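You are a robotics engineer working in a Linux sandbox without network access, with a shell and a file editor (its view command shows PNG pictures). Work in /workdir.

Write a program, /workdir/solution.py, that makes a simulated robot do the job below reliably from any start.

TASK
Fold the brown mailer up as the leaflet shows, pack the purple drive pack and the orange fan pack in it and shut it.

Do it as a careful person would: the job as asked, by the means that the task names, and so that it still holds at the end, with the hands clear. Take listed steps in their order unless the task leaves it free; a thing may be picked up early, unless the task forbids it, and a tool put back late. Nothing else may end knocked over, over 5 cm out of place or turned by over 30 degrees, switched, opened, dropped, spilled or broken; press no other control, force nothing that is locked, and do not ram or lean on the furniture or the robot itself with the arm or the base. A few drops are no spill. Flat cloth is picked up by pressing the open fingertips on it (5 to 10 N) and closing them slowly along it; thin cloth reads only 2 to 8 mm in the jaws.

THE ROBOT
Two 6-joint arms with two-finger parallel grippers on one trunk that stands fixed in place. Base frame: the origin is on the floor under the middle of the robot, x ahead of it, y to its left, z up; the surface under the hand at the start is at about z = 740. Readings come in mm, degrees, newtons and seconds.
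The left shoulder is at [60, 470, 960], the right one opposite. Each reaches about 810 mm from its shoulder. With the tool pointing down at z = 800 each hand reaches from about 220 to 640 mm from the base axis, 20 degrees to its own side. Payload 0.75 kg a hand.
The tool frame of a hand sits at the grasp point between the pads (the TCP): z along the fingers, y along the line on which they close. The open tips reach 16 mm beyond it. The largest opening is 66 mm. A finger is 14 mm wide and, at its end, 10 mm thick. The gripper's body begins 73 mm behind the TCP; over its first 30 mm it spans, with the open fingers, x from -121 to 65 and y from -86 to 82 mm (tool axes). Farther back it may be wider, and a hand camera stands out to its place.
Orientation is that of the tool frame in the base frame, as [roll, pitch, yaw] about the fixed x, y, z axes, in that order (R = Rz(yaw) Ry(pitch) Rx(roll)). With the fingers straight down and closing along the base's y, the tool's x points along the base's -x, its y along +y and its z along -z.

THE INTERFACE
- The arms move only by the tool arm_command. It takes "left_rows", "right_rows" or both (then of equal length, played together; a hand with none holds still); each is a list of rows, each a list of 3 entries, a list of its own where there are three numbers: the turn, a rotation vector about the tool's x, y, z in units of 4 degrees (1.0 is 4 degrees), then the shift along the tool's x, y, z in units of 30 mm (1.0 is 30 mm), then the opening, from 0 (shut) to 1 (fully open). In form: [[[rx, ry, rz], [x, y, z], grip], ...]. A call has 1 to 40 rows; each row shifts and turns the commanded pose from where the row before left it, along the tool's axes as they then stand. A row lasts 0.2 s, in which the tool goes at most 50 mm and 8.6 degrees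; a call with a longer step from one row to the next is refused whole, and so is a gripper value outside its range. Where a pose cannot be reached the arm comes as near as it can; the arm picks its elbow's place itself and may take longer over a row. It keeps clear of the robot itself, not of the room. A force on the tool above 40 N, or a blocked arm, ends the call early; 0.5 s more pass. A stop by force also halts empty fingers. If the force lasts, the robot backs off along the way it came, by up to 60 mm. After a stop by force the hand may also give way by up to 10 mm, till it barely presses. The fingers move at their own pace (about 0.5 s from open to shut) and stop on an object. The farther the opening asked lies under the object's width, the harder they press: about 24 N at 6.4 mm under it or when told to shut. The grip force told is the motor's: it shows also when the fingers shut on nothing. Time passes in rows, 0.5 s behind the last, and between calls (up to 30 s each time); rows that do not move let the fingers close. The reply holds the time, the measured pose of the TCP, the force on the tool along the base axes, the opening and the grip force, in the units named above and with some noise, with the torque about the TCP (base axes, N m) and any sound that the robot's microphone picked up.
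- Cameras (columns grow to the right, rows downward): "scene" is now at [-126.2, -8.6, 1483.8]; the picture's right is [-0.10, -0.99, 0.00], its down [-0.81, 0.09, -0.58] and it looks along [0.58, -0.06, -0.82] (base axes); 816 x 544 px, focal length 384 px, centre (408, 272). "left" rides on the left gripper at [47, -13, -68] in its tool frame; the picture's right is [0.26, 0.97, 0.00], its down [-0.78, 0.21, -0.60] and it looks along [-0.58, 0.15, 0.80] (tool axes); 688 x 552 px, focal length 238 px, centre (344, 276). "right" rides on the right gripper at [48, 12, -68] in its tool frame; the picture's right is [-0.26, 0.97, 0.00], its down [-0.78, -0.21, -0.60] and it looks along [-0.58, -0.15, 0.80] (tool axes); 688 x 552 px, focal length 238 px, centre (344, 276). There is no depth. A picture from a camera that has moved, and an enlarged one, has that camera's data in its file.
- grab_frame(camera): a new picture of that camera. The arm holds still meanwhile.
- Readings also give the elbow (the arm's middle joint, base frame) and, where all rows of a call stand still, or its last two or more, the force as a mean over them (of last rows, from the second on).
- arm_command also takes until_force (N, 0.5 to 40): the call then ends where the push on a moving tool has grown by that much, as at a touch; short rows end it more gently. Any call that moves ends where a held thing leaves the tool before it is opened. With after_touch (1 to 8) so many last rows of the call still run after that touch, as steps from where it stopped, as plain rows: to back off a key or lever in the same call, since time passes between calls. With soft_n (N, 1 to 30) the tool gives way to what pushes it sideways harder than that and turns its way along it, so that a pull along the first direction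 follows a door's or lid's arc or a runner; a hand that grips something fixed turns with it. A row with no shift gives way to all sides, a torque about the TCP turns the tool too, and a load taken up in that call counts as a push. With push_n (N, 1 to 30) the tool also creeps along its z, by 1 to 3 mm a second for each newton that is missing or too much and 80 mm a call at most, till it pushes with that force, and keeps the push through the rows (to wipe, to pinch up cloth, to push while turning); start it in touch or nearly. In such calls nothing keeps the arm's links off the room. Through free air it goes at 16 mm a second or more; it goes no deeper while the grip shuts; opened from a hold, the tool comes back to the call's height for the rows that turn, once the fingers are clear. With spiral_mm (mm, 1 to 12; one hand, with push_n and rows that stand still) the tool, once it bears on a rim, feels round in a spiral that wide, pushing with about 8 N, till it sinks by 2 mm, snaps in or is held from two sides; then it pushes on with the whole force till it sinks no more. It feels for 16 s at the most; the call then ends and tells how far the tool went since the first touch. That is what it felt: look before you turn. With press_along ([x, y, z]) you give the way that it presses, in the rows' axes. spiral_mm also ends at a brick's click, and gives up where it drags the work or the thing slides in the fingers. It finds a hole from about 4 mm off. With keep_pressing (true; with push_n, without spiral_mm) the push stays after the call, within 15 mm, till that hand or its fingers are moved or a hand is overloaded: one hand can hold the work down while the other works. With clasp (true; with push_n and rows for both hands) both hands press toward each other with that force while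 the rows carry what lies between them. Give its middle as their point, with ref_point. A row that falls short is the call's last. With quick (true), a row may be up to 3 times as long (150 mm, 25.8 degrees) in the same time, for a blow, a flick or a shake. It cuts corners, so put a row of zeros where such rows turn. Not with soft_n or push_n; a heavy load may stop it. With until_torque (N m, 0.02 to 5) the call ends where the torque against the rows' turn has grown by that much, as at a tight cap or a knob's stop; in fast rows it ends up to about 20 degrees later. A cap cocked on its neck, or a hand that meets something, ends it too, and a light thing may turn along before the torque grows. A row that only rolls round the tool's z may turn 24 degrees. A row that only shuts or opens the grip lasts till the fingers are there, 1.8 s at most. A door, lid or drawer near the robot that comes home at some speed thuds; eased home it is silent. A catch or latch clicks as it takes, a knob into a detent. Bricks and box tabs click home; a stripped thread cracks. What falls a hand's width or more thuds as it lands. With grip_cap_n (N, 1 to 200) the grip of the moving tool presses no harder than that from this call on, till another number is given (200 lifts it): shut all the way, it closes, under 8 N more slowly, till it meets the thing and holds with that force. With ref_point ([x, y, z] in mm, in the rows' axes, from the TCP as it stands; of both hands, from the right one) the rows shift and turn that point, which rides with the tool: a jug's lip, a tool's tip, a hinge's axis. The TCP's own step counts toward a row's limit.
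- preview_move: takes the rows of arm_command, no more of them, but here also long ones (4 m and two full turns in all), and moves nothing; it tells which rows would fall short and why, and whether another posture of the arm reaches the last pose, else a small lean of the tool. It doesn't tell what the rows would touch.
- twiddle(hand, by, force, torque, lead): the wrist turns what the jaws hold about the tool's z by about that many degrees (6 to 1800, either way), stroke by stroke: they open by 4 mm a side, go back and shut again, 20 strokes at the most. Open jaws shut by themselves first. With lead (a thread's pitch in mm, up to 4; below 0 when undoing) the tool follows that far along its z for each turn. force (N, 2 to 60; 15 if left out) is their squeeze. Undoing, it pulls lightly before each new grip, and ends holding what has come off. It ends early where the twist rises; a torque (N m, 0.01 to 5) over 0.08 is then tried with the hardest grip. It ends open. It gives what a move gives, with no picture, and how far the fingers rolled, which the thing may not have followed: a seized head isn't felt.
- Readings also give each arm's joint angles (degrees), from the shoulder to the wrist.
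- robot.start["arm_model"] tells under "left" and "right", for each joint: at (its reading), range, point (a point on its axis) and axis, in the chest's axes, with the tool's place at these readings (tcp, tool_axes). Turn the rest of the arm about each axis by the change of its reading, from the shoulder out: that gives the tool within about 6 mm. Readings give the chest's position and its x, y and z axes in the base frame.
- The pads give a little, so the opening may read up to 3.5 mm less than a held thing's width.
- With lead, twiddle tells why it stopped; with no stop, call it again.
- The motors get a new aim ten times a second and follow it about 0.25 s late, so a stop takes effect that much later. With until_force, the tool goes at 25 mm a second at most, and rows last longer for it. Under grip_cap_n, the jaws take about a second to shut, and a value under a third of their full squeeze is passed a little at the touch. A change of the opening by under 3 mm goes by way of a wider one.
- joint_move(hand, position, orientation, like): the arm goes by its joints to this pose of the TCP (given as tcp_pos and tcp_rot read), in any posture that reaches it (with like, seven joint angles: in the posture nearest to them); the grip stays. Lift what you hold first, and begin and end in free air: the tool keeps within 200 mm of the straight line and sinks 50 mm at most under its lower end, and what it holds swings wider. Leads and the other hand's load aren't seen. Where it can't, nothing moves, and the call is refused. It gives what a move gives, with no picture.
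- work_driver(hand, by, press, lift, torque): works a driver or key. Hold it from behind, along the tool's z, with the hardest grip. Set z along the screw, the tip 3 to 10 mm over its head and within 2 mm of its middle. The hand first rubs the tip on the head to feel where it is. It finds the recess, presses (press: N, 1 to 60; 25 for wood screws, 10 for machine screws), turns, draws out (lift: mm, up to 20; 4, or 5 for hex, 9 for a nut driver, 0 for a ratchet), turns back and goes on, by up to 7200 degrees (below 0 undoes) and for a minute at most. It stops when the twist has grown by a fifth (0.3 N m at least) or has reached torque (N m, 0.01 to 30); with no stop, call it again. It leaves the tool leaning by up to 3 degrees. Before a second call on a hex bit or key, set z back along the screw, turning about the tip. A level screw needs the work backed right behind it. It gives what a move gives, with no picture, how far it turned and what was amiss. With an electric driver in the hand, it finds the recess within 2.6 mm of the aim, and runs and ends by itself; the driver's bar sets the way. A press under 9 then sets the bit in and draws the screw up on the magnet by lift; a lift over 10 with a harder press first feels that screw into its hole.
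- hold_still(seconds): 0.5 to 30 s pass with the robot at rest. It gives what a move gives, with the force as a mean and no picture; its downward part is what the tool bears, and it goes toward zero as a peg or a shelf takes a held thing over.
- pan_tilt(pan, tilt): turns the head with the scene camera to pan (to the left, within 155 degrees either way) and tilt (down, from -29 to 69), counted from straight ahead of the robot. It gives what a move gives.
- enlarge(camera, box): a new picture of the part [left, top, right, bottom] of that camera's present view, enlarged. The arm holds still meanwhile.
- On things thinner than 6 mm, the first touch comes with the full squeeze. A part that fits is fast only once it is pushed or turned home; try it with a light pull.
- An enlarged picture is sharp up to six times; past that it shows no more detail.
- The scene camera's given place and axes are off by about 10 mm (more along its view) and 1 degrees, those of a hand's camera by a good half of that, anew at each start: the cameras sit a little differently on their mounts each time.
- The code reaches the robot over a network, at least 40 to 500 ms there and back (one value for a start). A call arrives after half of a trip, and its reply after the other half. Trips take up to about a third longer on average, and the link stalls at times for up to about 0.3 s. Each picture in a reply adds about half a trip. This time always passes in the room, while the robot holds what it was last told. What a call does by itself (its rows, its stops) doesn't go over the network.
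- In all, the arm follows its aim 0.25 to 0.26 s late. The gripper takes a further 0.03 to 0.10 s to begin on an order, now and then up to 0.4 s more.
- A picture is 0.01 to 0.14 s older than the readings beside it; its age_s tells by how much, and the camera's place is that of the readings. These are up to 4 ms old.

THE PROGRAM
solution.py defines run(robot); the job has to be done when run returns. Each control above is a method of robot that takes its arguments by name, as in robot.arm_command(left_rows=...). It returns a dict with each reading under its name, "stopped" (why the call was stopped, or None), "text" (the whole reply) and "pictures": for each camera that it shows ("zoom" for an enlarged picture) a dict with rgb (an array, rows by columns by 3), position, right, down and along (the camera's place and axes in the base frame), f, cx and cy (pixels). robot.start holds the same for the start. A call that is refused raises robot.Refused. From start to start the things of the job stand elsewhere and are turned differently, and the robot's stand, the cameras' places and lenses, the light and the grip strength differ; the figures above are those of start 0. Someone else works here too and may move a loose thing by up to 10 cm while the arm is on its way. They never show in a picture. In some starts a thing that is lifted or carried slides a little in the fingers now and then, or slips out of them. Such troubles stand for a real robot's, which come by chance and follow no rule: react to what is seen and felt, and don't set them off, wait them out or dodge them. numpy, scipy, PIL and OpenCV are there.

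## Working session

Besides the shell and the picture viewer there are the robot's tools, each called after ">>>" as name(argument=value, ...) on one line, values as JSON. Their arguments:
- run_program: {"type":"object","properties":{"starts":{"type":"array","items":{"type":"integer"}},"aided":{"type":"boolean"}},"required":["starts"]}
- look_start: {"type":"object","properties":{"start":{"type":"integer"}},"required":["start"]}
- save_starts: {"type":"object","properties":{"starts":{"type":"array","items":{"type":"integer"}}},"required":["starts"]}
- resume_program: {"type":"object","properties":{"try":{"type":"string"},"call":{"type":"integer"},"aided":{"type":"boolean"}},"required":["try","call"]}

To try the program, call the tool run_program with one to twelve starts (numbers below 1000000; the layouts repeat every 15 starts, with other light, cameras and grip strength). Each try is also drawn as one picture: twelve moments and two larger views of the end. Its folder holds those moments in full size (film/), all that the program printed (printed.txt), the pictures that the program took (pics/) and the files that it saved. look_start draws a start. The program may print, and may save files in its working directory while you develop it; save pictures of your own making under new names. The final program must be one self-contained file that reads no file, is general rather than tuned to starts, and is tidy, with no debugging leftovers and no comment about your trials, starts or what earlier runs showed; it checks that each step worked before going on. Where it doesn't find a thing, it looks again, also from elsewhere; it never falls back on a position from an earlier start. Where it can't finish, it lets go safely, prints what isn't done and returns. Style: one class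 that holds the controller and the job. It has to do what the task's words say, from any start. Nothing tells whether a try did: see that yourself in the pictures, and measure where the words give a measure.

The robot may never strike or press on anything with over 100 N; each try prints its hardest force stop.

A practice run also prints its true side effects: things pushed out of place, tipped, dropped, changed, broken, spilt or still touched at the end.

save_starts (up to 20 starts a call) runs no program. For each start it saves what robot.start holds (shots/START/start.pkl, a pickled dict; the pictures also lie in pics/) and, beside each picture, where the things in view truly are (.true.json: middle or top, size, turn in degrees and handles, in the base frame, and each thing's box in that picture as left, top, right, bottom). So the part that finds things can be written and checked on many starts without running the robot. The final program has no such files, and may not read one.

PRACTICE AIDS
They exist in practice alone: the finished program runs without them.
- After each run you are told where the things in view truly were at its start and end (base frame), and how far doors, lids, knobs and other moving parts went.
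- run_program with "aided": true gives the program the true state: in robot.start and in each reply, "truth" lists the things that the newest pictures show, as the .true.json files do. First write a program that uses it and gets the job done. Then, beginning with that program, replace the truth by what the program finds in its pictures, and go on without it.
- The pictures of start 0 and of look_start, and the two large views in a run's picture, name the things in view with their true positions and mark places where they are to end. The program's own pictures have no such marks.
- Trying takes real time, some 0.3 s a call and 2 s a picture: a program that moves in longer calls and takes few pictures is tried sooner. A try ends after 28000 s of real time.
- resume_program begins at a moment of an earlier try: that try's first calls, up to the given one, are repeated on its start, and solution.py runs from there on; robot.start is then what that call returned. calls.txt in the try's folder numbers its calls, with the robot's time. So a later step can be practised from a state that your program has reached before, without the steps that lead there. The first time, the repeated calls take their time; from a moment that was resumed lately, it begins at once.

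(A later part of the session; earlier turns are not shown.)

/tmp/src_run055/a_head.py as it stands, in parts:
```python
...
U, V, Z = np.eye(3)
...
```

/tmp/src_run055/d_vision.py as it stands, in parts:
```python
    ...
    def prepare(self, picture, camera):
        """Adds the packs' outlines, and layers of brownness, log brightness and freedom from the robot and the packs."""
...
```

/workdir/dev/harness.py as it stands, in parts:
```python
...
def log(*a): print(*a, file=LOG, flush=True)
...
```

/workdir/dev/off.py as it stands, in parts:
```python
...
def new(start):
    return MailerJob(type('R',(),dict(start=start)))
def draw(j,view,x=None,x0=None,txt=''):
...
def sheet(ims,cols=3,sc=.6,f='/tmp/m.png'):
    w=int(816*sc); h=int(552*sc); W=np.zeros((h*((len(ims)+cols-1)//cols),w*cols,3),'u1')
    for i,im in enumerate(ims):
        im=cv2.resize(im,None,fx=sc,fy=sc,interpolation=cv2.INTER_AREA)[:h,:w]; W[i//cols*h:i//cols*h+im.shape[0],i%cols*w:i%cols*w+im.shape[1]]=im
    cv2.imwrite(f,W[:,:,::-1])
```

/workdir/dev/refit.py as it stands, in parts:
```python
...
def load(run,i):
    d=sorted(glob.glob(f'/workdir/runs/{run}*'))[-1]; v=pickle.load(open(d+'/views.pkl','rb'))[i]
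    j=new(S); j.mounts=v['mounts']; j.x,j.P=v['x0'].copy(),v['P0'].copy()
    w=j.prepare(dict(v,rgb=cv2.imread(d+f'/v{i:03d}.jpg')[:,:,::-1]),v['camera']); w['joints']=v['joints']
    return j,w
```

View /workdir/runs/055_start7/film.png

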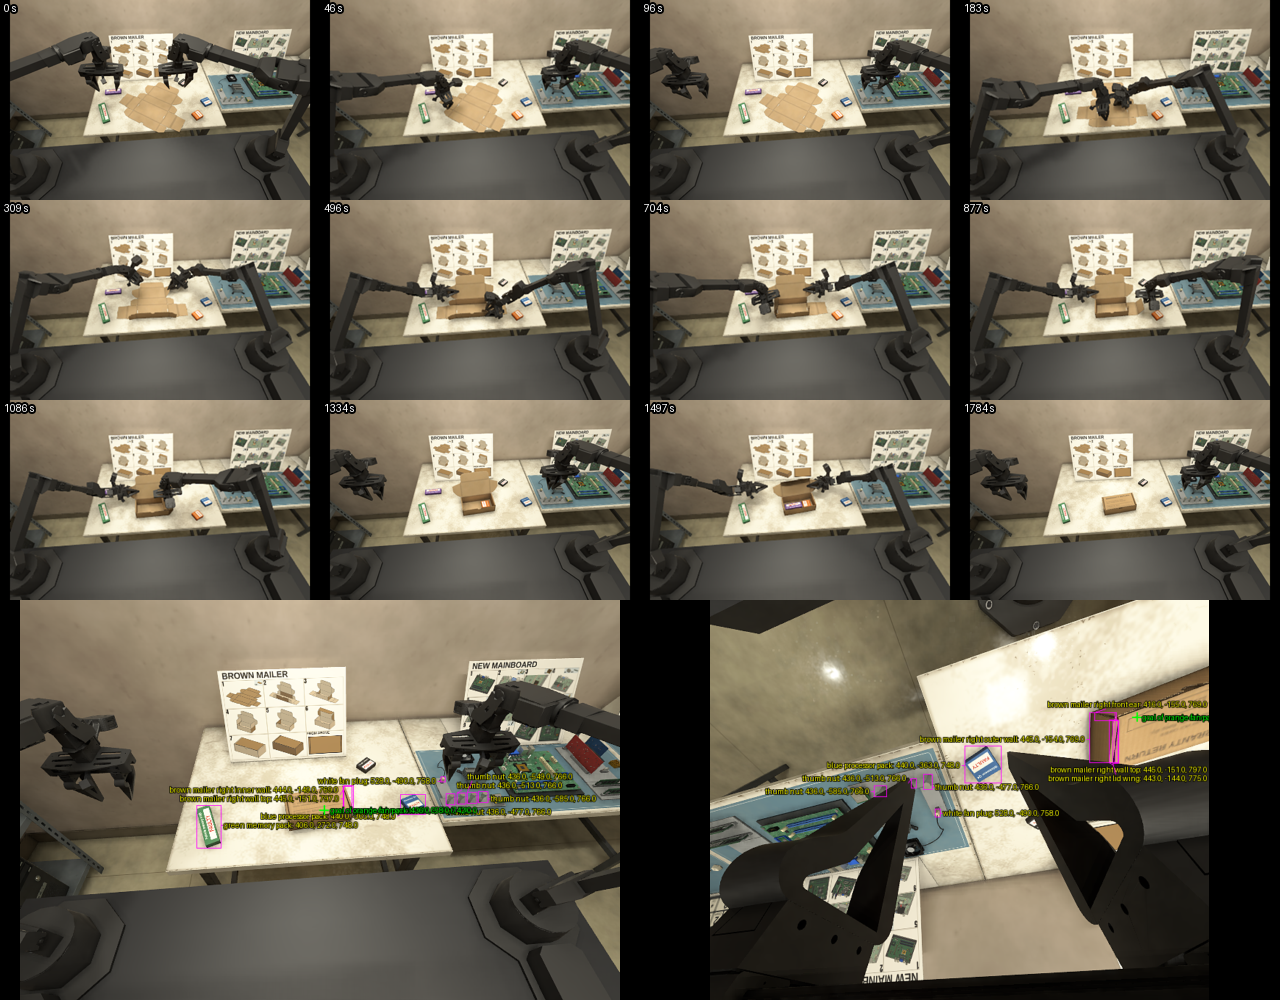

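```bash
cd /workdir; ls runs/055_start7/ | head -20 | tr '\n' ' '; ls runs/055_start7/film; cat dev/mont.py; ls runs/055_start7/pics | tail -5
```

```text
calls.txt film film.png log.txt pics printed.txt q.pkl solution.py v000.jpg v001.jpg v002.jpg v003.jpg v004.jpg v005.jpg v006.jpg v007.jpg v008.jpg v009.jpg v010.jpg v011.jpg 00_0s.png
01_46s.png
02_96s.png
03_183s.png
04_309s.png
05_496s.png
06_704s.png
07_877s.png
08_1086s.png
09_1334s.png
10_1497s.png
11_1784s.png
import sys,glob
from PIL import Image,ImageDraw
# mont.py cols scale files...
cols=int(sys.argv[1]); sc=float(sys.argv[2]); fs=sys.argv[3:]
ims=[Image.open(f).convert('RGB') for f in fs]
w=int(max(i.width for i in ims)*sc); h=int(max(i.height for i in ims)*sc)
W=Image.new('RGB',(w*cols,h*((len(ims)+cols-1)//cols)))
for j,(f,i) in enumerate(zip(fs,ims)):
    i=i.resize((int(i.width*sc),int(i.height*sc)),Image.LANCZOS); ImageDraw.Draw(i).text((3,3),f.split('/')[-1][:-4],fill=(255,0,255))
    W.paste(i,((j%cols)*w,(j//cols)*h))
W.save('/tmp/m.png')
579_zoom.png
590_right.json
590_right.png
614_right.json
614_right.png
```

```bash
cd /workdir; cat > dev/ends.py <<'E'
import sys,glob
from PIL import Image,ImageDraw
ds=sorted(glob.glob(f'/workdir/runs/{sys.argv[1]}_start*'))
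W=Image.new('RGB',(4*400,300*((len(ds)+3)//4)))
for j,d in enumerate(ds):
    f=sorted(glob.glob(d+'/film/*.png'))[-1]; i=Image.open(f).convert('RGB')
    if j==0: print(i.size)
    w,h=i.size; i=i.crop((int(w*.28),int(h*.33),int(w*.72),int(h*.33+w*.33))).resize((400,300),Image.LANCZOS)
    ImageDraw.Draw(i).text((3,3),d.split('_')[-1],fill=(255,0,255)); W.paste(i,(j%4*400,j//4*300))
W.save('/tmp/m.png')
E
python3 dev/ends.py 055
```

```text
(640, 400)
```

View /tmp/m.png

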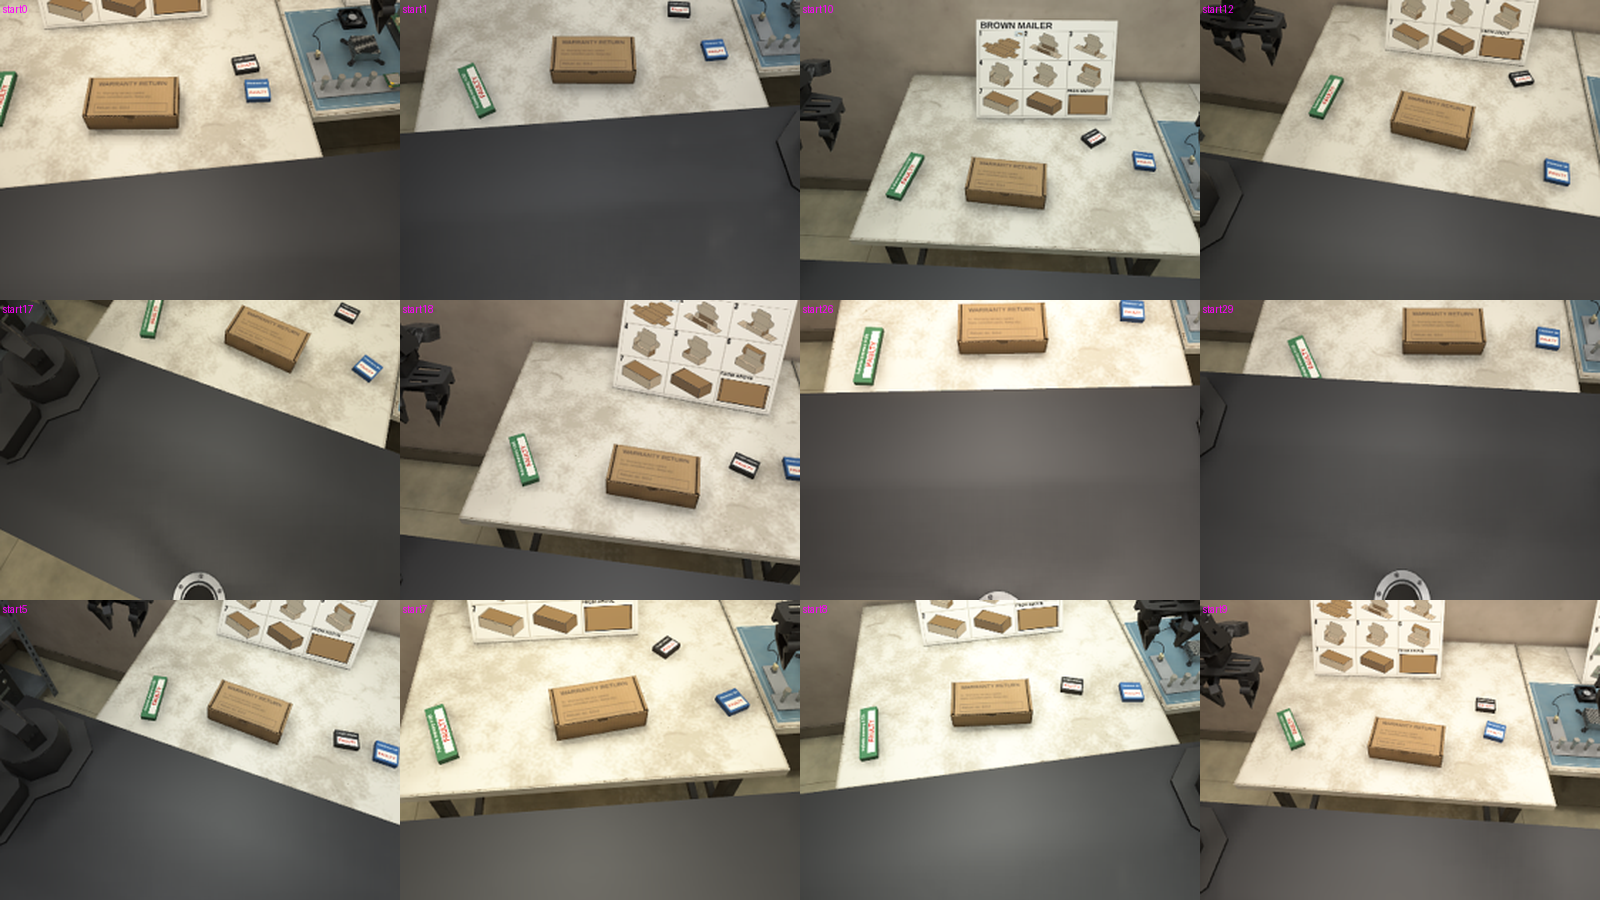

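```bash
cd /workdir; python3 -c "
from PIL import Image
a=Image.open('runs/055_start7/film.png'); print(a.size)
b=Image.open('runs/055_start26/film.png')
W=Image.new('RGB',(1400,560))
W.paste(a.crop((170,700,520,980)).resize((700,560),Image.LANCZOS),(0,0)); W.paste(b.crop((170,660,520,940)).resize((700,560),Image.LANCZOS),(700,0)); W.save('/tmp/m.png')"
```

```text
(1280, 1000)
```

View /tmp/m.png

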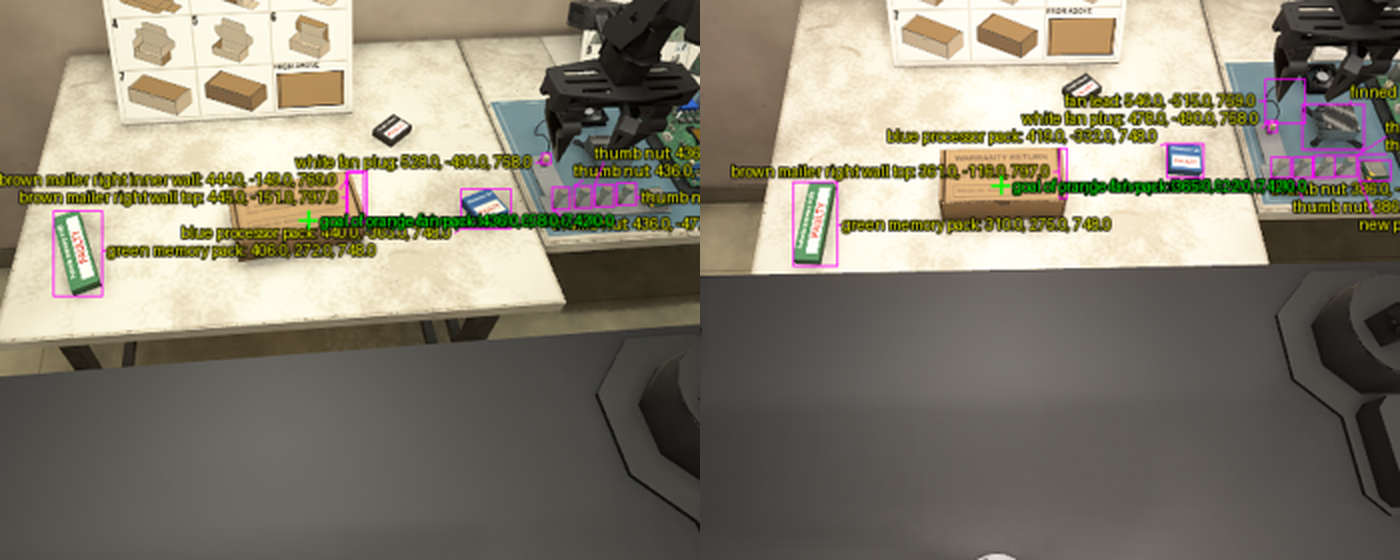

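```bash
cd /workdir; cat src/e_find.py | sed -n 1,135p; cat dev/refit.py; sed -n 1,40p dev/off.py
```

```text
    def picture(self, camera, middle=None, radius=None):
        """A new picture; of the part round a point (base frame) if one is given."""
        if middle is None:
            return self.prepare(self.call('grab_frame', camera=camera)['pictures'][camera], camera)
        whole = self.whole_scene if camera == 'scene' else self.picture(camera)
        height, width = whole['rgb'].shape[:2]
        pixel, depth = self.project(whole, *self.camera(whole, self.x)[:2], middle)
        half = min(whole['f'] * radius / depth, height / 2) * vec(width / height, 1)
        pixel = np.clip(pixel, half, (width, height) - half)
        box = [int(round(k)) for k in (*(pixel - half), *(pixel + half))]
        return self.prepare(self.call('enlarge', camera=camera, box=box)['pictures']['zoom'], camera)

    def view_of_mailer(self, camera):
        if camera in HANDS:
            self.doubt(PLAY[camera], (0.15, 0.2, 0.2, 0.3, 0.3, 0.4), 0)
            return self.picture(camera)
        origin, axes = self.frame()
        return self.picture(camera, origin + axes @ vec(60, 0, 20), 190)

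    def loosen(self, scale):
        """Allows for the mailer having shifted, and its folds having given, since the last look."""
        self.doubt(POSE, scale * vec(4, 4, 2))
        self.doubt(FOLDS, min(scale, 1.5) * self.slack[FOLDS])

    def look(self, hand, angles=None):
        """Brings the estimate up to date with a hand's camera; some folds may stand at any of the given angles."""
        view, before = self.view_of_mailer(hand), self.x[:2].copy()
        self.loosen(0.4)
        self.scan(view, angles)
        if self.fit(view, 0.7):
            return True
        self.gauge()
        if np.linalg.norm(self.x[:2] - before) > 20:
            raise Failed('the mailer was not where it had been')
        self.scan(view, angles)
        return self.fit(view, 0.55)

    def gauge(self, goals=None):
        """Brings the estimate up to date with the head camera; folds may stand anywhere on the way to their goals."""
        angles = {name: np.arange(min(low, 0), high + 11, 7 * len(goals) - 3) for name, (low, high) in (goals or {}).items()}
        before = self.x.copy(), self.P.copy()
        with suppress(Failed):
            for scale in (1, 4, None):
                if scale is None:
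                    self.find_mailer(angles)
                view = self.view_of_mailer('scene')
                self.loosen(scale or 1)
                fitted = self.fit(view, 0.7)
                if self.scan(view, angles) or not fitted:
                    fitted = self.fit(view, 0.6 if scale is None else 0.7)
                if fitted:
                    return
        self.x, self.P = before
        raise Failed('the mailer does not look as it should')

    def likeness(self, view, x):
        """How well the picture bears out the model's edges, and that the model covers what is brown in it."""
        eye, axes = self.camera(view, x)[:2]
        brown, free = view['layers'][::4, ::4, 0], view['layers'][::4, ::4, 2]
        shape = np.zeros(brown.shape, np.uint8)
        for R, t, (_, _, outline) in zip(*self.placed(x), self.panels.values()):
            pixels = self.project(view, eye, axes, np.c_[outline, np.ones(len(outline))] @ R.T + t)[0]
            cv2.fillPoly(shape, [np.int32(np.rint(np.clip(pixels, -4000, 4000) / 4))], 1)
        pixel = 4 * np.linalg.norm(self.frame()[0] - eye) / view['f']
        found, seen = self.support(view, x, 2.0).sum(1)
        return found - 0.5 * seen + (np.clip((brown - 0.17) / 0.1, -1, 1) * free)[shape > 0].sum() * pixel ** 2 / 150

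    def scan(self, view, angles):
        """Tries folds at these angles, and starts them afresh where the picture bears them out clearly better."""
        if not angles:
            return False
        where = [self.index(name) for name in angles]
        tries = np.tile(self.x, (np.prod([len(k) for k in angles.values()]), 1))
        tries[:, where] = np.stack(np.meshgrid(*angles.values()), -1).reshape(-1, len(where))
        scores = np.array([self.likeness(view, x) for x in tries])
        best = tries[scores.argmax(), where]
        better = scores.max() > self.likeness(view, self.x) + 2.5 and np.abs(best - self.x[where]).max() > 4
        if better:
            self.expect(dict(zip(angles, best)), 2 + 2 * len(angles))
        return better

    def top_view(self, view, image, xs, ys, height):
        points = np.dstack([*np.meshgrid(xs, ys), np.full((len(ys), len(xs)), TABLE + height)])
        return self.sample(image, self.project(view, *self.camera(view, self.x)[:2], points)[0])

    def match_outline(self, view, yaws):
        """Lays the mailer's outline on the picture in all places and these turns; returns the best score and pose."""
        xs, ys = np.arange(-100, 950, 3.0), np.arange(-690, 690, 3.0)
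        layers = self.top_view(view, view['layers'], xs, ys, 1)
        free = layers[..., 2] > 0.9
        bench = free & (np.abs(xs - 450) < 200) & (np.abs(ys) < 330)[:, None]
        table = np.percentile(layers[..., 0][bench], 25) if bench.any() else 0
        brown = np.float32(np.clip((layers[..., 0] - table - 0.17) / 0.12, -1, 1) * free)
        eye, x, best = self.camera(view, self.x)[0], self.x.copy(), (-1, None)
        for x[2] in yaws:
            shape = np.zeros((191, 191), np.float32)
            for R, t, (_, _, outline) in zip(*self.placed(x), self.panels.values()):
                rays = np.c_[outline, np.ones(len(outline))] @ R.T + t - eye
                shadow = (eye + rays * (TABLE + 1 - eye[2]) / rays[:, 2:])[:, :2]
                cv2.fillPoly(shape, [np.int32(np.rint((shadow - x[:2]) / 3 + 95))], 1)
            shape = 2 * shape - cv2.dilate(shape, np.ones((17, 17)))
            _, score, _, (i, j) = cv2.minMaxLoc(cv2.matchTemplate(brown, shape / np.abs(shape).sum(), cv2.TM_CCORR))
            if score > best[0]:
                best = score, (xs[i + 95], ys[j + 95], x[2])
        return best

    def find_mailer(self, folds=()):
        """Searches the whole bench for the mailer, with the head turned other ways if need be."""
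        yaws = np.arange(-60, 61, 3) if self.x[FOLDS].any() else np.arange(-180, 180, 3)
        for head in (None, (0, 50), (15, 56), (-15, 56), (0, 54)):
            if head:
                self.call('pan_tilt', pan=head[0], tilt=head[1])
                self.doubt(HEAD, (1, 1, 1, 0.2, 0.2, 0.2))
            self.whole_scene = self.picture('scene')
            score, pose = self.match_outline(self.whole_scene, yaws)
            if score > 0.35:
                self.doubt(POSE, (20, 20, 4), pose)
                self.doubt([self.index(name) for name in folds], 15)
                self.fit(self.whole_scene, 0.4)
                if self.fit(self.view_of_mailer('scene'), 0.5):
                    return
        raise Failed('the mailer was not found')

    def fit_fingertips(self, view):
        """Fixes a hand camera on its mount by the upper corners of the open fingertips."""
        hand = view['camera']
        own = MOUNT[hand]

        def corners(error):
            eye, axes = self.mounts[hand]
            half = self.reading[hand + '_gripper_width'] / 2
            return self.project(view, eye + axes @ error[:3], axes @ turn(error[3:]),
                                np.array([(8.7, -half, TIP), (8.7, half, TIP)]))[0]

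exec(open('/workdir/dev/off.py').read())
S=pickle.load(open('/workdir/shots/8/start.pkl','rb'))
def load(run,i):
    d=sorted(glob.glob(f'/workdir/runs/{run}*'))[-1]; v=pickle.load(open(d+'/views.pkl','rb'))[i]
    j=new(S); j.mounts=v['mounts']; j.x,j.P=v['x0'].copy(),v['P0'].copy()
    w=j.prepare(dict(v,rgb=cv2.imread(d+f'/v{i:03d}.jpg')[:,:,::-1]),v['camera']); w['joints']=v['joints']
    return j,w
import sys,glob,pickle,time,numpy as np,cv2
np.set_printoptions(precision=1,suppress=True,linewidth=200)
src=''.join(open(f).read() for f in sorted(glob.glob('/workdir/src/*.py')))
open('/tmp/job_src.py','w').write(src); exec(compile(src,'/tmp/job_src.py','exec'))
def new(start):
    return MailerJob(type('R',(),dict(start=start)))
def draw(j,view,x=None,x0=None,txt=''):
    im=np.ascontiguousarray(view['rgb']).copy(); im[view['layers'][...,2]<.5,2]=90
    if x0 is not None:
        for p in j.edges(view,x0)['pixels']: cv2.circle(im,tuple(np.rint(p).astype(int)),1,(0,0,255),-1)
    e=j.edges(view,j.x if x is None else x)
    if len(e['pixels'])>1:
        s,f=j.strengths(view,e,8)
        for p,o,k,w in zip(e['pixels'],e['outline'],s[:,6:11].max(1),e['weight']):
            if w>0: cv2.circle(im,tuple(np.rint(p).astype(int)),2 if k>.5 else 1,((0,200,0) if o else (0,220,255)) if k>.5 else (255,0,0),-1)
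    cv2.putText(im,txt,(5,im.shape[0]-10),0,.8,(255,255,0),2); return im
def sheet(ims,cols=3,sc=.6,f='/tmp/m.png'):
    w=int(816*sc); h=int(552*sc); W=np.zeros((h*((len(ims)+cols-1)//cols),w*cols,3),'u1')
    for i,im in enumerate(ims):
        im=cv2.resize(im,None,fx=sc,fy=sc,interpolation=cv2.INTER_AREA)[:h,:w]; W[i//cols*h:i//cols*h+im.shape[0],i%cols*w:i%cols*w+im.shape[1]]=im
    cv2.imwrite(f,W[:,:,::-1])
```

```bash
cd /workdir; awk '/== pack_purple/,/== crease/' runs/055_start9/log.txt | cut -c1-170; awk '/== lower_lid/,/== end/' runs/055_start7/log.txt | cut -c1-170
```

```text
== pack_purple call 352 t=996
#353 v77 spot scene purple [606.3 265.9 142.1] err [-1.7 -3.1] 6.1 box[177.  258.2] z8.0 tilt0
#354 v78 spot scene purple [606.  266.4 136.8] err [-2.  -2.6] 0.8 box[177.  258.2] z8.0 tilt0
#357 v79 spot left purple [607.8 268.9 135.9] err [-0.2 -0.1] -0.1 box[177.  258.2] z8.0 tilt0
#358 l[177 258   3] e[ 4.6  0.5 12.3] F[-7  2  0] w51.5 | 
#359 l[177 258   3] e[ 5.3  0.4 14.3] F[-7  2  0] w0.0 | 
   !! Failed: 359 the purple pack is not in the fingers
#360 l[177 258  28] e[ 3.  -0.6  5. ] F[ 7 -1 -1] w0.0 | 
#361 l[177 258 108] e[ 1.  -1.6  4.5] F[ 5 -1  0] w0.0 | 
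#362 r[ -41 -423  240] e[ 0.  -0.8  0.3] F[-1  0 -1] w66.0 | 
#367 v80 scene 0.84/333 pose[408.8  27.5  -5.1] d[ 0.1 -0.1  0. ] | base[1 3 1] 0 | EST Lt=90 Li=90
#368 v81 spot scene purple [602.2 266.6 140.3] err [-2.8 -2.4] 4.3 box[174. 258.] z8.0 tilt0
#369 v82 spot scene purple [602.6 266.7 136.8] err [-2.4 -2.3] 0.8 box[174. 258.] z8.0 tilt0
#372 v83 spot left purple [604.3 269.3 135.8] err [-0.7  0.3] -0.2 box[174. 258.] z8.0 tilt0
#373 l[173 258   3] e[-1.3  3.3 -0.6] F[-2  1  0] w52.1 | 
#374 l[173 258   3] e[-1.3  3.  -0.3] F[ 4 -1  1] w36.0 | 
#375 l[173 258  93] e[-2.1  1.1 -4. ] F[ 5 -1 -2] w36.0 | 
#379 v84 left 0.84/117 pose[407.4  28.1  -4.9] d[-1.4  0.6  0.2] | base[2 2 1] -0 | EST Lt=90 Li=90
#380 see_hold [ 0. 10. -0.] -> [-2.6 13.1 -0.5] true [-1.   2.5  9.8] tilt8
#381 l[ 5 31 18] e[2.  0.3 2.7] F[ 1 -1  0] w36.0 | base[2 2 2] -0 tilt1
#382 l[ 5 31 10] e[-1.2  2.  -1.7] F[-2  1  0] w36.0 | base[2 2 3] -1 tilt2
#383 l[ 5 31 10] e[-1.2  2.2 -1.6] F[0 0 0] w44.5 | base[0 2 2] -0 tilt1 lid=-24
#384 l[ -9  30 109] e[-0.6  2.1 -0.5] F[0 0 0] w44.5 | base[1 2 1] -1
#387 v85 scene 0.83/318 pose[407.6  28.5  -5.5] d[ 0.3  0.4 -0.6] | base[1 2 1] -1 | EST Lt=90 Li=90
#388 v86 spot scene purple [417.2  59.6  83.2] err [ 1.2 -0.4] -1.8 box[ 5.3 32.2] z10.0 tilt0
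#389 v87 spot scene purple [415.5  58.9  84.7] err [-0.5 -1.1] -0.3 box[ 5.3 32.2] z10.0 tilt0
== crease_tuck_right call 389 t=1071
== lower_lid call 523 t=1629
#526 r[ 85 -10 137] e[ 0.4  0.7 -0.4] F[3 1 1] w0.1 | base[0 1 1] 0 lid=-13
#527 r[-14 -10  94] e[0.3 0.8 1.5] F[1 1 0] w0.1 | base[-1  1  1] -1 B=91 lid=64 tuck=71
#529 r[ 52 -10 134] e[ 1.1 -0.1  3. ] F[2 1 0] w0.1 | base[-1  1  1] -1 lid=38
   scan lid 36 -> 54 tuck 67 -> 22
#533 v107 right 0.75/134 pose[432.3 -59.6   7.7] d[-1.1 -0.4  0.1] | base[0 2 1] -1 | EST lid=51 tuck=27 Lt=90 Li=90 Lw=88 Rt=90 Ri=90
   watch lid 51/38.0 tuck 27/70.8 holder [-2.3 95.6 57.4]
== tuck_in call 533 t=1677
#537 r[-37  15 127] e[-0.5  1.  -0.5] F[-2  0 -1] w51.2 | base[0 2 1] 0 lid=45
#538 r[-40  15 117] e[0.5 0.8 0.3] F[-1  0 -1] w51.1 | base[0 2 1] 0 lid=48
#539 r[-22  15 115] e[-0.8  1.6 -1.9] F[-1  0 -1] w48.8 | base[0 2 1] 0 lid=40 tuck=91
#540 r[-19  15 108] e[-1.3  0.8 -0.4] F[-1  1  0] w46.4 | base[0 2 1] 0 tuck=104
#541 r[-17  15 100] e[-0.2  1.5  0.5] F[-3 -1  2] w37.3 | base[1 1 1] 0 lid=46 tuck=118
#542 r[-21  15  91] e[1.6 1.9 1.3] F[0 0 1] w36.1 | base[1 1 1] 0 lid=51 tuck=120
#543 r[-24  15  86] e[0.5 1.4 0.2] F[1 3 0] w22.6 | base[0 2 1] -1 lid=62 tuck=129
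#544 r[-28  15  82] e[-0.2  0.5  1.1] F[0 0 1] w29.7 | base[0 2 1] -1 tuck=112
#545 r[-30  15  79] e[-0.2  0.1  1.7] F[-1  0  1] w29.7 | base[0 2 1] -1 lid=67 tuck=104
#546 r[-37  15  78] e[ 2.3 -1.   2.2] F[ 0 -1  0] w39.0 | base[0 2 1] -1 lid=70 tuck=102
#547 r[-45  15  72] e[ 2.7 -0.2  1.9] F[2 1 0] w49.1 | base[0 2 1] -1 lid=77 tuck=99
#548 r[-49  15  63] e[2.  0.7 1.9] F[2 2 1] w54.6 | base[0 2 1] -1 lid=85 tuck=94
#549 r[-49  15  53] e[0.6 0.7 1.6] F[-1 -1  0] w54.6 | base[0 2 1] -1 lid=91 tuck=88
#550 r[-49  15  53] e[0.1 0.5 1.2] F[-1 -1  4] w54.6 | base[0 2 1] -1
#552 r[-49  15 103] e[ 1.5  1.2 -1.5] F[ 2  2 -1] w54.4 | 
   scan lid 90 -> 84 tuck 90 -> 70
#556 v108 right 0.91/146 pose[431.4 -60.2   7.9] d[-0.9 -0.6  0.2] | base[1 2 1] -1 | EST tuck=70 Lw=88 Ri=90
   watch lid 89/90.8 tuck 70/88.7 holder [-1.6 96.4 56.9]
== end call 561 t=1784
```

```bash
cd /workdir; cat > /tmp/wl.py <<'E'
exec(open('/workdir/dev/refit.py').read())
ims=[]
for st in (7,0,17,9,1,8):
    d=f'/workdir/runs/055_start{st}'; V=pickle.load(open(d+'/views.pkl','rb'))
    L=open(d+'/log.txt').read().split('\n'); k=[i for i,l in enumerate(L) if 'watch lid' in l][1 if st==1 else 0]; i=int(L[k-1].split()[1][1:])
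    v=V[i]; j=new(S); j.mounts=v['mounts']; j.x,j.P=v['x'].copy(),v['P0'].copy(); j.white=v['white']
    w=j.prepare(dict(v,rgb=cv2.imread(d+f'/v{i:03d}.jpg')[:,:,::-1]),v['camera']); w['joints']=v['joints']
    ims.append(draw(j,w,txt=f'{st} v{i}'))
sheet(ims,3,.72)
E
python3 /tmp/wl.py; sed -n 1,201p src/d_vision.py
```

```text
    # ---------------------------------------------------------------- seeing

    def start_estimate(self):
        """The mailer's pose and folds, and the errors of cameras and joints, are estimated together."""
        self.x, self.slack, spread = np.zeros((3, 61))
        spread[HEAD] = 8, 8, 14, 1, 1, 1
        self.mounts, self.white = {}, {}
        for hand in HANDS:
            spread[OFFSET[hand]] = 1, 1, 1, 2, 2, 2
            spread[MOUNT[hand]] = 4, 4, 7, 0.6, 0.6, 0.6
            p, R = self.read_pose(hand)
            eye, axes = self.given_camera(self.reading['pictures'][hand])
            self.mounts[hand] = R.T @ (eye - p), R.T @ axes
        self.P = np.diag(spread ** 2)

    def doubt(self, where, spread, value=None):
        """Widen the estimate of some unknowns; with a value, start them afresh."""
        i = np.arange(len(self.x))[where]
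        if value is not None:
            self.x[i] = value
            self.P[i, :] = self.P[:, i] = 0
        self.P[i, i] += np.square(spread)

    @staticmethod
    def given_camera(picture):
        axes = np.c_[picture['right'], picture['down'], picture['along']]
        return vec(*picture['position']), Rotation.from_matrix(axes).as_matrix()

    def camera(self, view, x):
        """The camera's true place and axes, and the twist by which each unknown moves it."""
        spin, shift = np.zeros((len(x), 3)), np.zeros((len(x), 3))
        name = view['camera']
        if name == 'scene':
            own, (eye, axes) = HEAD, self.given_camera(view)
        else:
            own = MOUNT[name]
            p, R, points, joints = self.forward(name, view['joints'] + x[OFFSET[name]] + x[PLAY[name]])
            eye, axes = p + R @ self.mounts[name][0], R @ self.mounts[name][1]
            spin[OFFSET[name]] = spin[PLAY[name]] = np.radians(joints)
            shift[OFFSET[name]] = shift[PLAY[name]] = np.cross(points, np.radians(joints))
        eye = eye + axes @ x[own][:3]
        spin[own][3:] = np.radians(axes.T)
        shift[own] = np.r_[axes.T, np.cross(eye, np.radians(axes.T))]
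        return eye, axes @ turn(x[own][3:]), spin, shift

    @staticmethod
    def project(view, eye, axes, points):
        local = (points - eye) @ axes
        depth = np.maximum(local[..., 2], 1)
        return view['f'] * local[..., :2] / depth[..., None] + (view['cx'] - 0.5, view['cy'] - 0.5), depth

    @staticmethod
    def sample(image, pixels):
        return cv2.remap(image, np.float32(pixels), None, cv2.INTER_LINEAR, borderMode=cv2.BORDER_CONSTANT)

    def prepare(self, picture, camera):
        """Adds the packs' outlines, and layers of brownness, log brightness and freedom from the robot and the packs."""
        view = dict(picture, camera=camera, joints=self.joints(camera) if camera in HANDS else None, blobs={})
        rgb = cv2.GaussianBlur(np.float32(picture['rgb']), (0, 0), 0.8) + 8
        light, hues = np.log(rgb.mean(2)), -np.diff(np.log(rgb), axis=2)
        hues -= self.white.setdefault(camera, np.median(hues[light > np.percentile(light, 80)], 0))
        red, yellow = hues[..., 0], hues[..., 1]
        brown = red + yellow
        hidden = np.uint8((light < np.percentile(light, 95) - 1.15) & (cv2.blur(brown, (5, 5)) < 0.25))
        hidden = cv2.morphologyEx(hidden, cv2.MORPH_OPEN, np.ones((7, 7)))
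        for name, mask in (('purple', (yellow < -0.17) & (red > 0.04)), ('orange', (red > 0.32) & (yellow > 0.22))):
            mask = cv2.morphologyEx(np.uint8(mask), cv2.MORPH_OPEN, np.ones((2, 2)), anchor=(0, 0))
            mask = np.roll(mask, (1, 1), (0, 1))
            count, parts = cv2.connectedComponents(cv2.dilate(mask, np.ones((7, 7))))
            sizes = np.bincount((parts * mask).ravel(), minlength=count)[1:]
            view['blobs'][name] = [cv2.convexHull(cv2.findNonZero(np.uint8(parts == k + 1) * mask))[:, 0]
                                   for k in np.argsort(-sizes)[:4] if sizes[k] > 40]
            for hull in view['blobs'][name][:1]:
                cv2.fillConvexPoly(hidden, hull, 1)
        view['layers'] = np.dstack([brown, light, 1 - np.float32(cv2.dilate(hidden, np.ones((5, 5))))])
        return view

    def edges(self, view, x):
        """The model's edge points that the camera should see, and how they move in the picture with the unknowns."""
        Rs, ts = self.placed(x)
        eye, axes, spin, shift = self.camera(view, x)
        R = Rs[self.owner]
        points = np.einsum('nij,nj->ni', R, self.flat) + ts[self.owner]
        rays = (points - eye) / np.linalg.norm(points - eye, axis=1)[:, None]
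        facing = (R[:, :, 2] * rays).sum(1)
        points = points - R[:, :, 2] * np.clip(facing / 0.15, -1, 1)[:, None]
        tangents = np.einsum('nij,nj->ni', R, self.tangents)
        across = np.cross(tangents, rays)
        slant = np.linalg.norm(across, axis=1)
        across *= (np.sign((across * np.cross(tangents, R[:, :, 2])).sum(1)) / (slant + 1e-9))[:, None]
        pixels, depth = self.project(view, eye, axes, points)
        height, width = view['rgb'].shape[:2]
        keep = (depth > 25) & (slant > 0.3) & (np.abs(pixels - (width / 2, height / 2)) < (width / 2 - 4, height / 2 - 4)).all(1)
        keep &= ~self.crease | (np.abs(x[2 + self.owner]) > 30)
        keep = np.flatnonzero(keep)
        keep = keep[self.hits(Rs, ts, eye, points[keep]).min(1) > -4]
        points, pixels, depth, across, owner = points[keep], pixels[keep], depth[keep], across[keep], self.owner[keep]
        behind = self.hits(Rs, ts, eye, points + 3 * across).min(1)
        along = self.project(view, eye, axes, points + tangents[keep])[0] - pixels
        along /= np.linalg.norm(along, axis=1)[:, None]
        normals = along[:, ::-1] * (1, -1)
        normals *= np.sign((normals * (self.project(view, eye, axes, points + across)[0] - pixels)).sum(1))[:, None]
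        centred = (pixels - (view['cx'] - 0.5, view['cy'] - 0.5)) / view['f']
        slope = np.c_[normals, -(normals * centred).sum(1)] @ axes.T * (view['f'] / depth)[:, None]
        spin, shift = -spin, -shift
        shift[:2] = U, V
        pivots = np.array([ts[0]] + [Rs[k] @ self.hinges[k][0] + ts[k] for k in range(1, len(Rs))])
        spin[2:19] = np.radians([Z] + [Rs[k] @ self.hinges[k][1] for k in range(1, len(Rs))])
        shift[2:19] = np.cross(pivots, spin[2:19])
        jacobian = slope @ shift.T + np.cross(points, slope) @ spin.T
        jacobian[:, 2:19] *= self.carries[:, owner].T
        slit = (np.abs(behind) < 5) & (np.abs(x[2 + owner]) < 10) & ~self.crease[keep]
        return dict(pixels=pixels, normals=normals, along=along, jacobian=jacobian, owner=owner, keep=keep,
                    outline=np.isinf(behind), scale=view['f'] / depth, weight=slant[keep] * ~slit)

    def strengths(self, view, edges, reach):
        """How much the picture looks like each edge, pixel by pixel across it, and where it can be seen."""
        steps = np.arange(-reach - 4, reach + 5)
        lines = edges['pixels'][:, None] + steps[:, None] * edges['normals'][:, None]
        profile = np.mean([self.sample(view['layers'], lines + k * edges['along'][:, None]) for k in (-2, 0, 2)], 0)

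        def at(*offsets):
            return np.mean([profile[:, 4 + k:4 + k + 2 * reach + 1] for k in offsets], 0)

        inner, outer = at(-3, -2, -1), at(1, 2, 3)
        step = inner - outer
        free = at(-4, -2, 0, 2, 4)[..., 2] > 0.98
        outline = np.clip(step[..., 0] / 0.26, 0, 1.3) * (step[..., 0] < 0.65)
        line = np.minimum(at(-4, -3)[..., 1], at(3, 4)[..., 1]) - at(-1, 0, 1)[..., 1]
        inside = np.tanh(np.maximum(np.abs(step[..., 1]), 1.5 * line) / 0.2) * 0.9
        return np.where(edges['outline'][:, None], outline, inside) * free, free

    def support(self, view, x, slack=1.5):
        """For each panel, how much of its edge the picture bears out, and how much of it is in view."""
        edges = self.edges(view, x)
        if len(edges['owner']) < 2:
            return np.zeros((2, len(self.names)))
        strength, free = self.strengths(view, edges, 8)
        near = np.exp(-0.5 * (np.arange(-8, 9) / (1 + slack * edges['scale'][:, None])) ** 2)
        seen = edges['weight'] * free[:, 8] * np.where(edges['outline'], 1, 0.6)
        found = np.minimum(strength * near, 1).max(1)
        return np.array([np.bincount(edges['owner'], w, len(self.names)) for w in (found * seen, seen)])

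    def fit(self, view, least=0.5):
        """Updates the estimate from one picture if at least this share of the edges in view is found in it."""
        x, P = self.x.copy(), self.P
        edges = self.edges(view, x)
        if len(edges['owner']) < 15:
            return False
        x += self.search(view, edges)
        for slack in (3.0, 2.0, 1.4, 1.0, 1.0):
            edges = self.edges(view, x)
            if len(edges['owner']) < 15:
                return False
            strength, free = self.strengths(view, edges, 12)
            width = 0.8 + slack * edges['scale']
            steps = np.arange(-12, 13)
            vote = strength ** 4 * np.exp(-0.5 * (steps / width[:, None]) ** 2)
            vote *= np.abs(steps - steps[vote.argmax(1)][:, None]) <= 2
            sure = vote.max(1) / (vote.max(1) + 0.08) * edges['weight']
            peak = strength ** 4 * (vote > 0)
            miss = (peak * steps).sum(1) / (peak.sum(1) + 1e-9)
            weight = sure / (1 + np.where(edges['outline'], 1.0, 2.5) * edges['scale']) ** 2
            H = edges['jacobian']
            gain = np.linalg.solve(np.eye(len(x)) + P @ (H.T * weight) @ H, P)
            x = self.x + gain @ (H.T * weight) @ (miss + H @ (x - self.x))
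        found, seen = self.support(view, x).sum(1)
        if found < least * (seen + 4):
            return False
        self.x, self.P = x, (gain + gain.T) / 2
        return True

    def search(self, view, edges):
        """A coarse step of the unknowns that lays the edges on the picture's, by sampling the likely ones."""
        values, vectors = np.linalg.eigh(self.P)
        root = vectors * np.sqrt(np.maximum(values, 0))
        modes, sizes, back = np.linalg.svd(edges['jacobian'] @ root, full_matrices=False)
        n = max(1, min(10, int((sizes > 0.7 * np.sqrt(len(modes))).sum())))
        moves = modes[:, :n] * sizes[:n]
        reach = int(np.clip(3 * np.linalg.norm(moves, axis=1).max(), 8, 90))
        strength, free = self.strengths(view, edges, reach)
        strength = np.float32(np.where(free, np.minimum(strength, 1), 0.25))
        weight = edges['weight'] * np.where(edges['outline'], 1, 0.5)
        mean, spread, rows = np.zeros(n), 1.3 * np.eye(n), np.arange(len(moves))
        for blur in np.geomspace(max(reach / 10, 2), 1.5, 7):
            size = 2 * int(blur) + 1
            soft = cv2.GaussianBlur(cv2.dilate(strength, np.ones((1, size))), (2 * size + 1, 1), blur / 2)
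            tries = np.vstack([mean, mean + self.random.standard_normal((700, n)) @ spread])
            cells = np.clip(np.rint(tries @ moves.T).astype(int) + reach, 0, 2 * reach)
            order = np.argsort(1.5 * (tries ** 2).sum(1) - soft[rows, cells] @ weight)
            best = tries[order[:30]]
            mean = best[:10].mean(0)
            spread = 1.2 * np.linalg.cholesky(np.cov(best.T).reshape(n, n) + 1e-4 * np.eye(n)).T
        return root @ back[:n].T @ mean

    def expect(self, folds, spread=8.0, slack=3.0):
        """Starts the estimate of some folds afresh; slack is how much they may change between two looks."""
        where = [self.index(name) for name in folds]
        self.doubt(where, spread, list(folds.values()))
        self.slack[where] = slackTraceback (most recent call last):
  File "/tmp/wl.py", line 6, in <module>
    v=V[i]; j=new(S); j.mounts=v['mounts']; j.x,j.P=v['x'].copy(),v['P0'].copy(); j.white=v['white']
              ~~~^^^
  File "<string>", line 6, in new
  File "/tmp/job_src.py", line 113, in __init__
    self.build_model()
    ~~~~~~~~~~~~~~~~^^
  File "/tmp/job_src.py", line 167, in build_model
    self.hinges.append((vec(*line[0], 1), np.cross(way, Z)))
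                                          ~~~~~~~~^^^^^^^^
    raise ValueError(msg)
ValueError: incompatible dimensions for cross product
(dimension must be 2 or 3)
```

View /tmp/m.png

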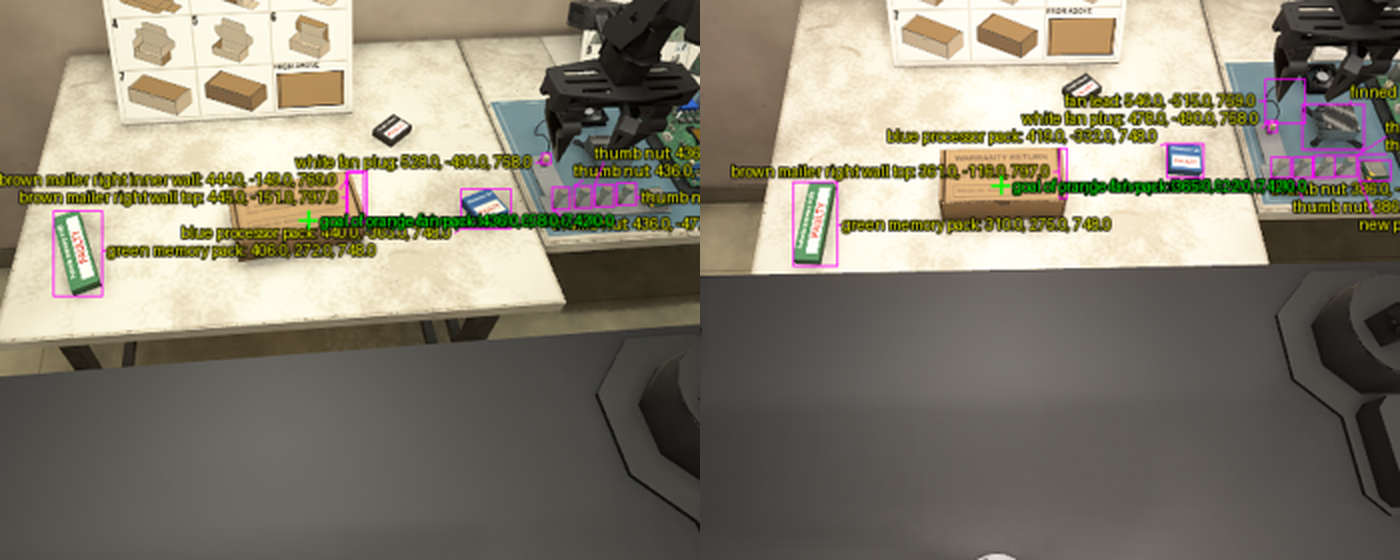

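```bash
cd /workdir; sed -i 's/V=pickle/VS=pickle/; s/v=V\[i\]/v=VS[i]/' /tmp/wl.py; python3 /tmp/wl.py
```

```text
(no output)
```

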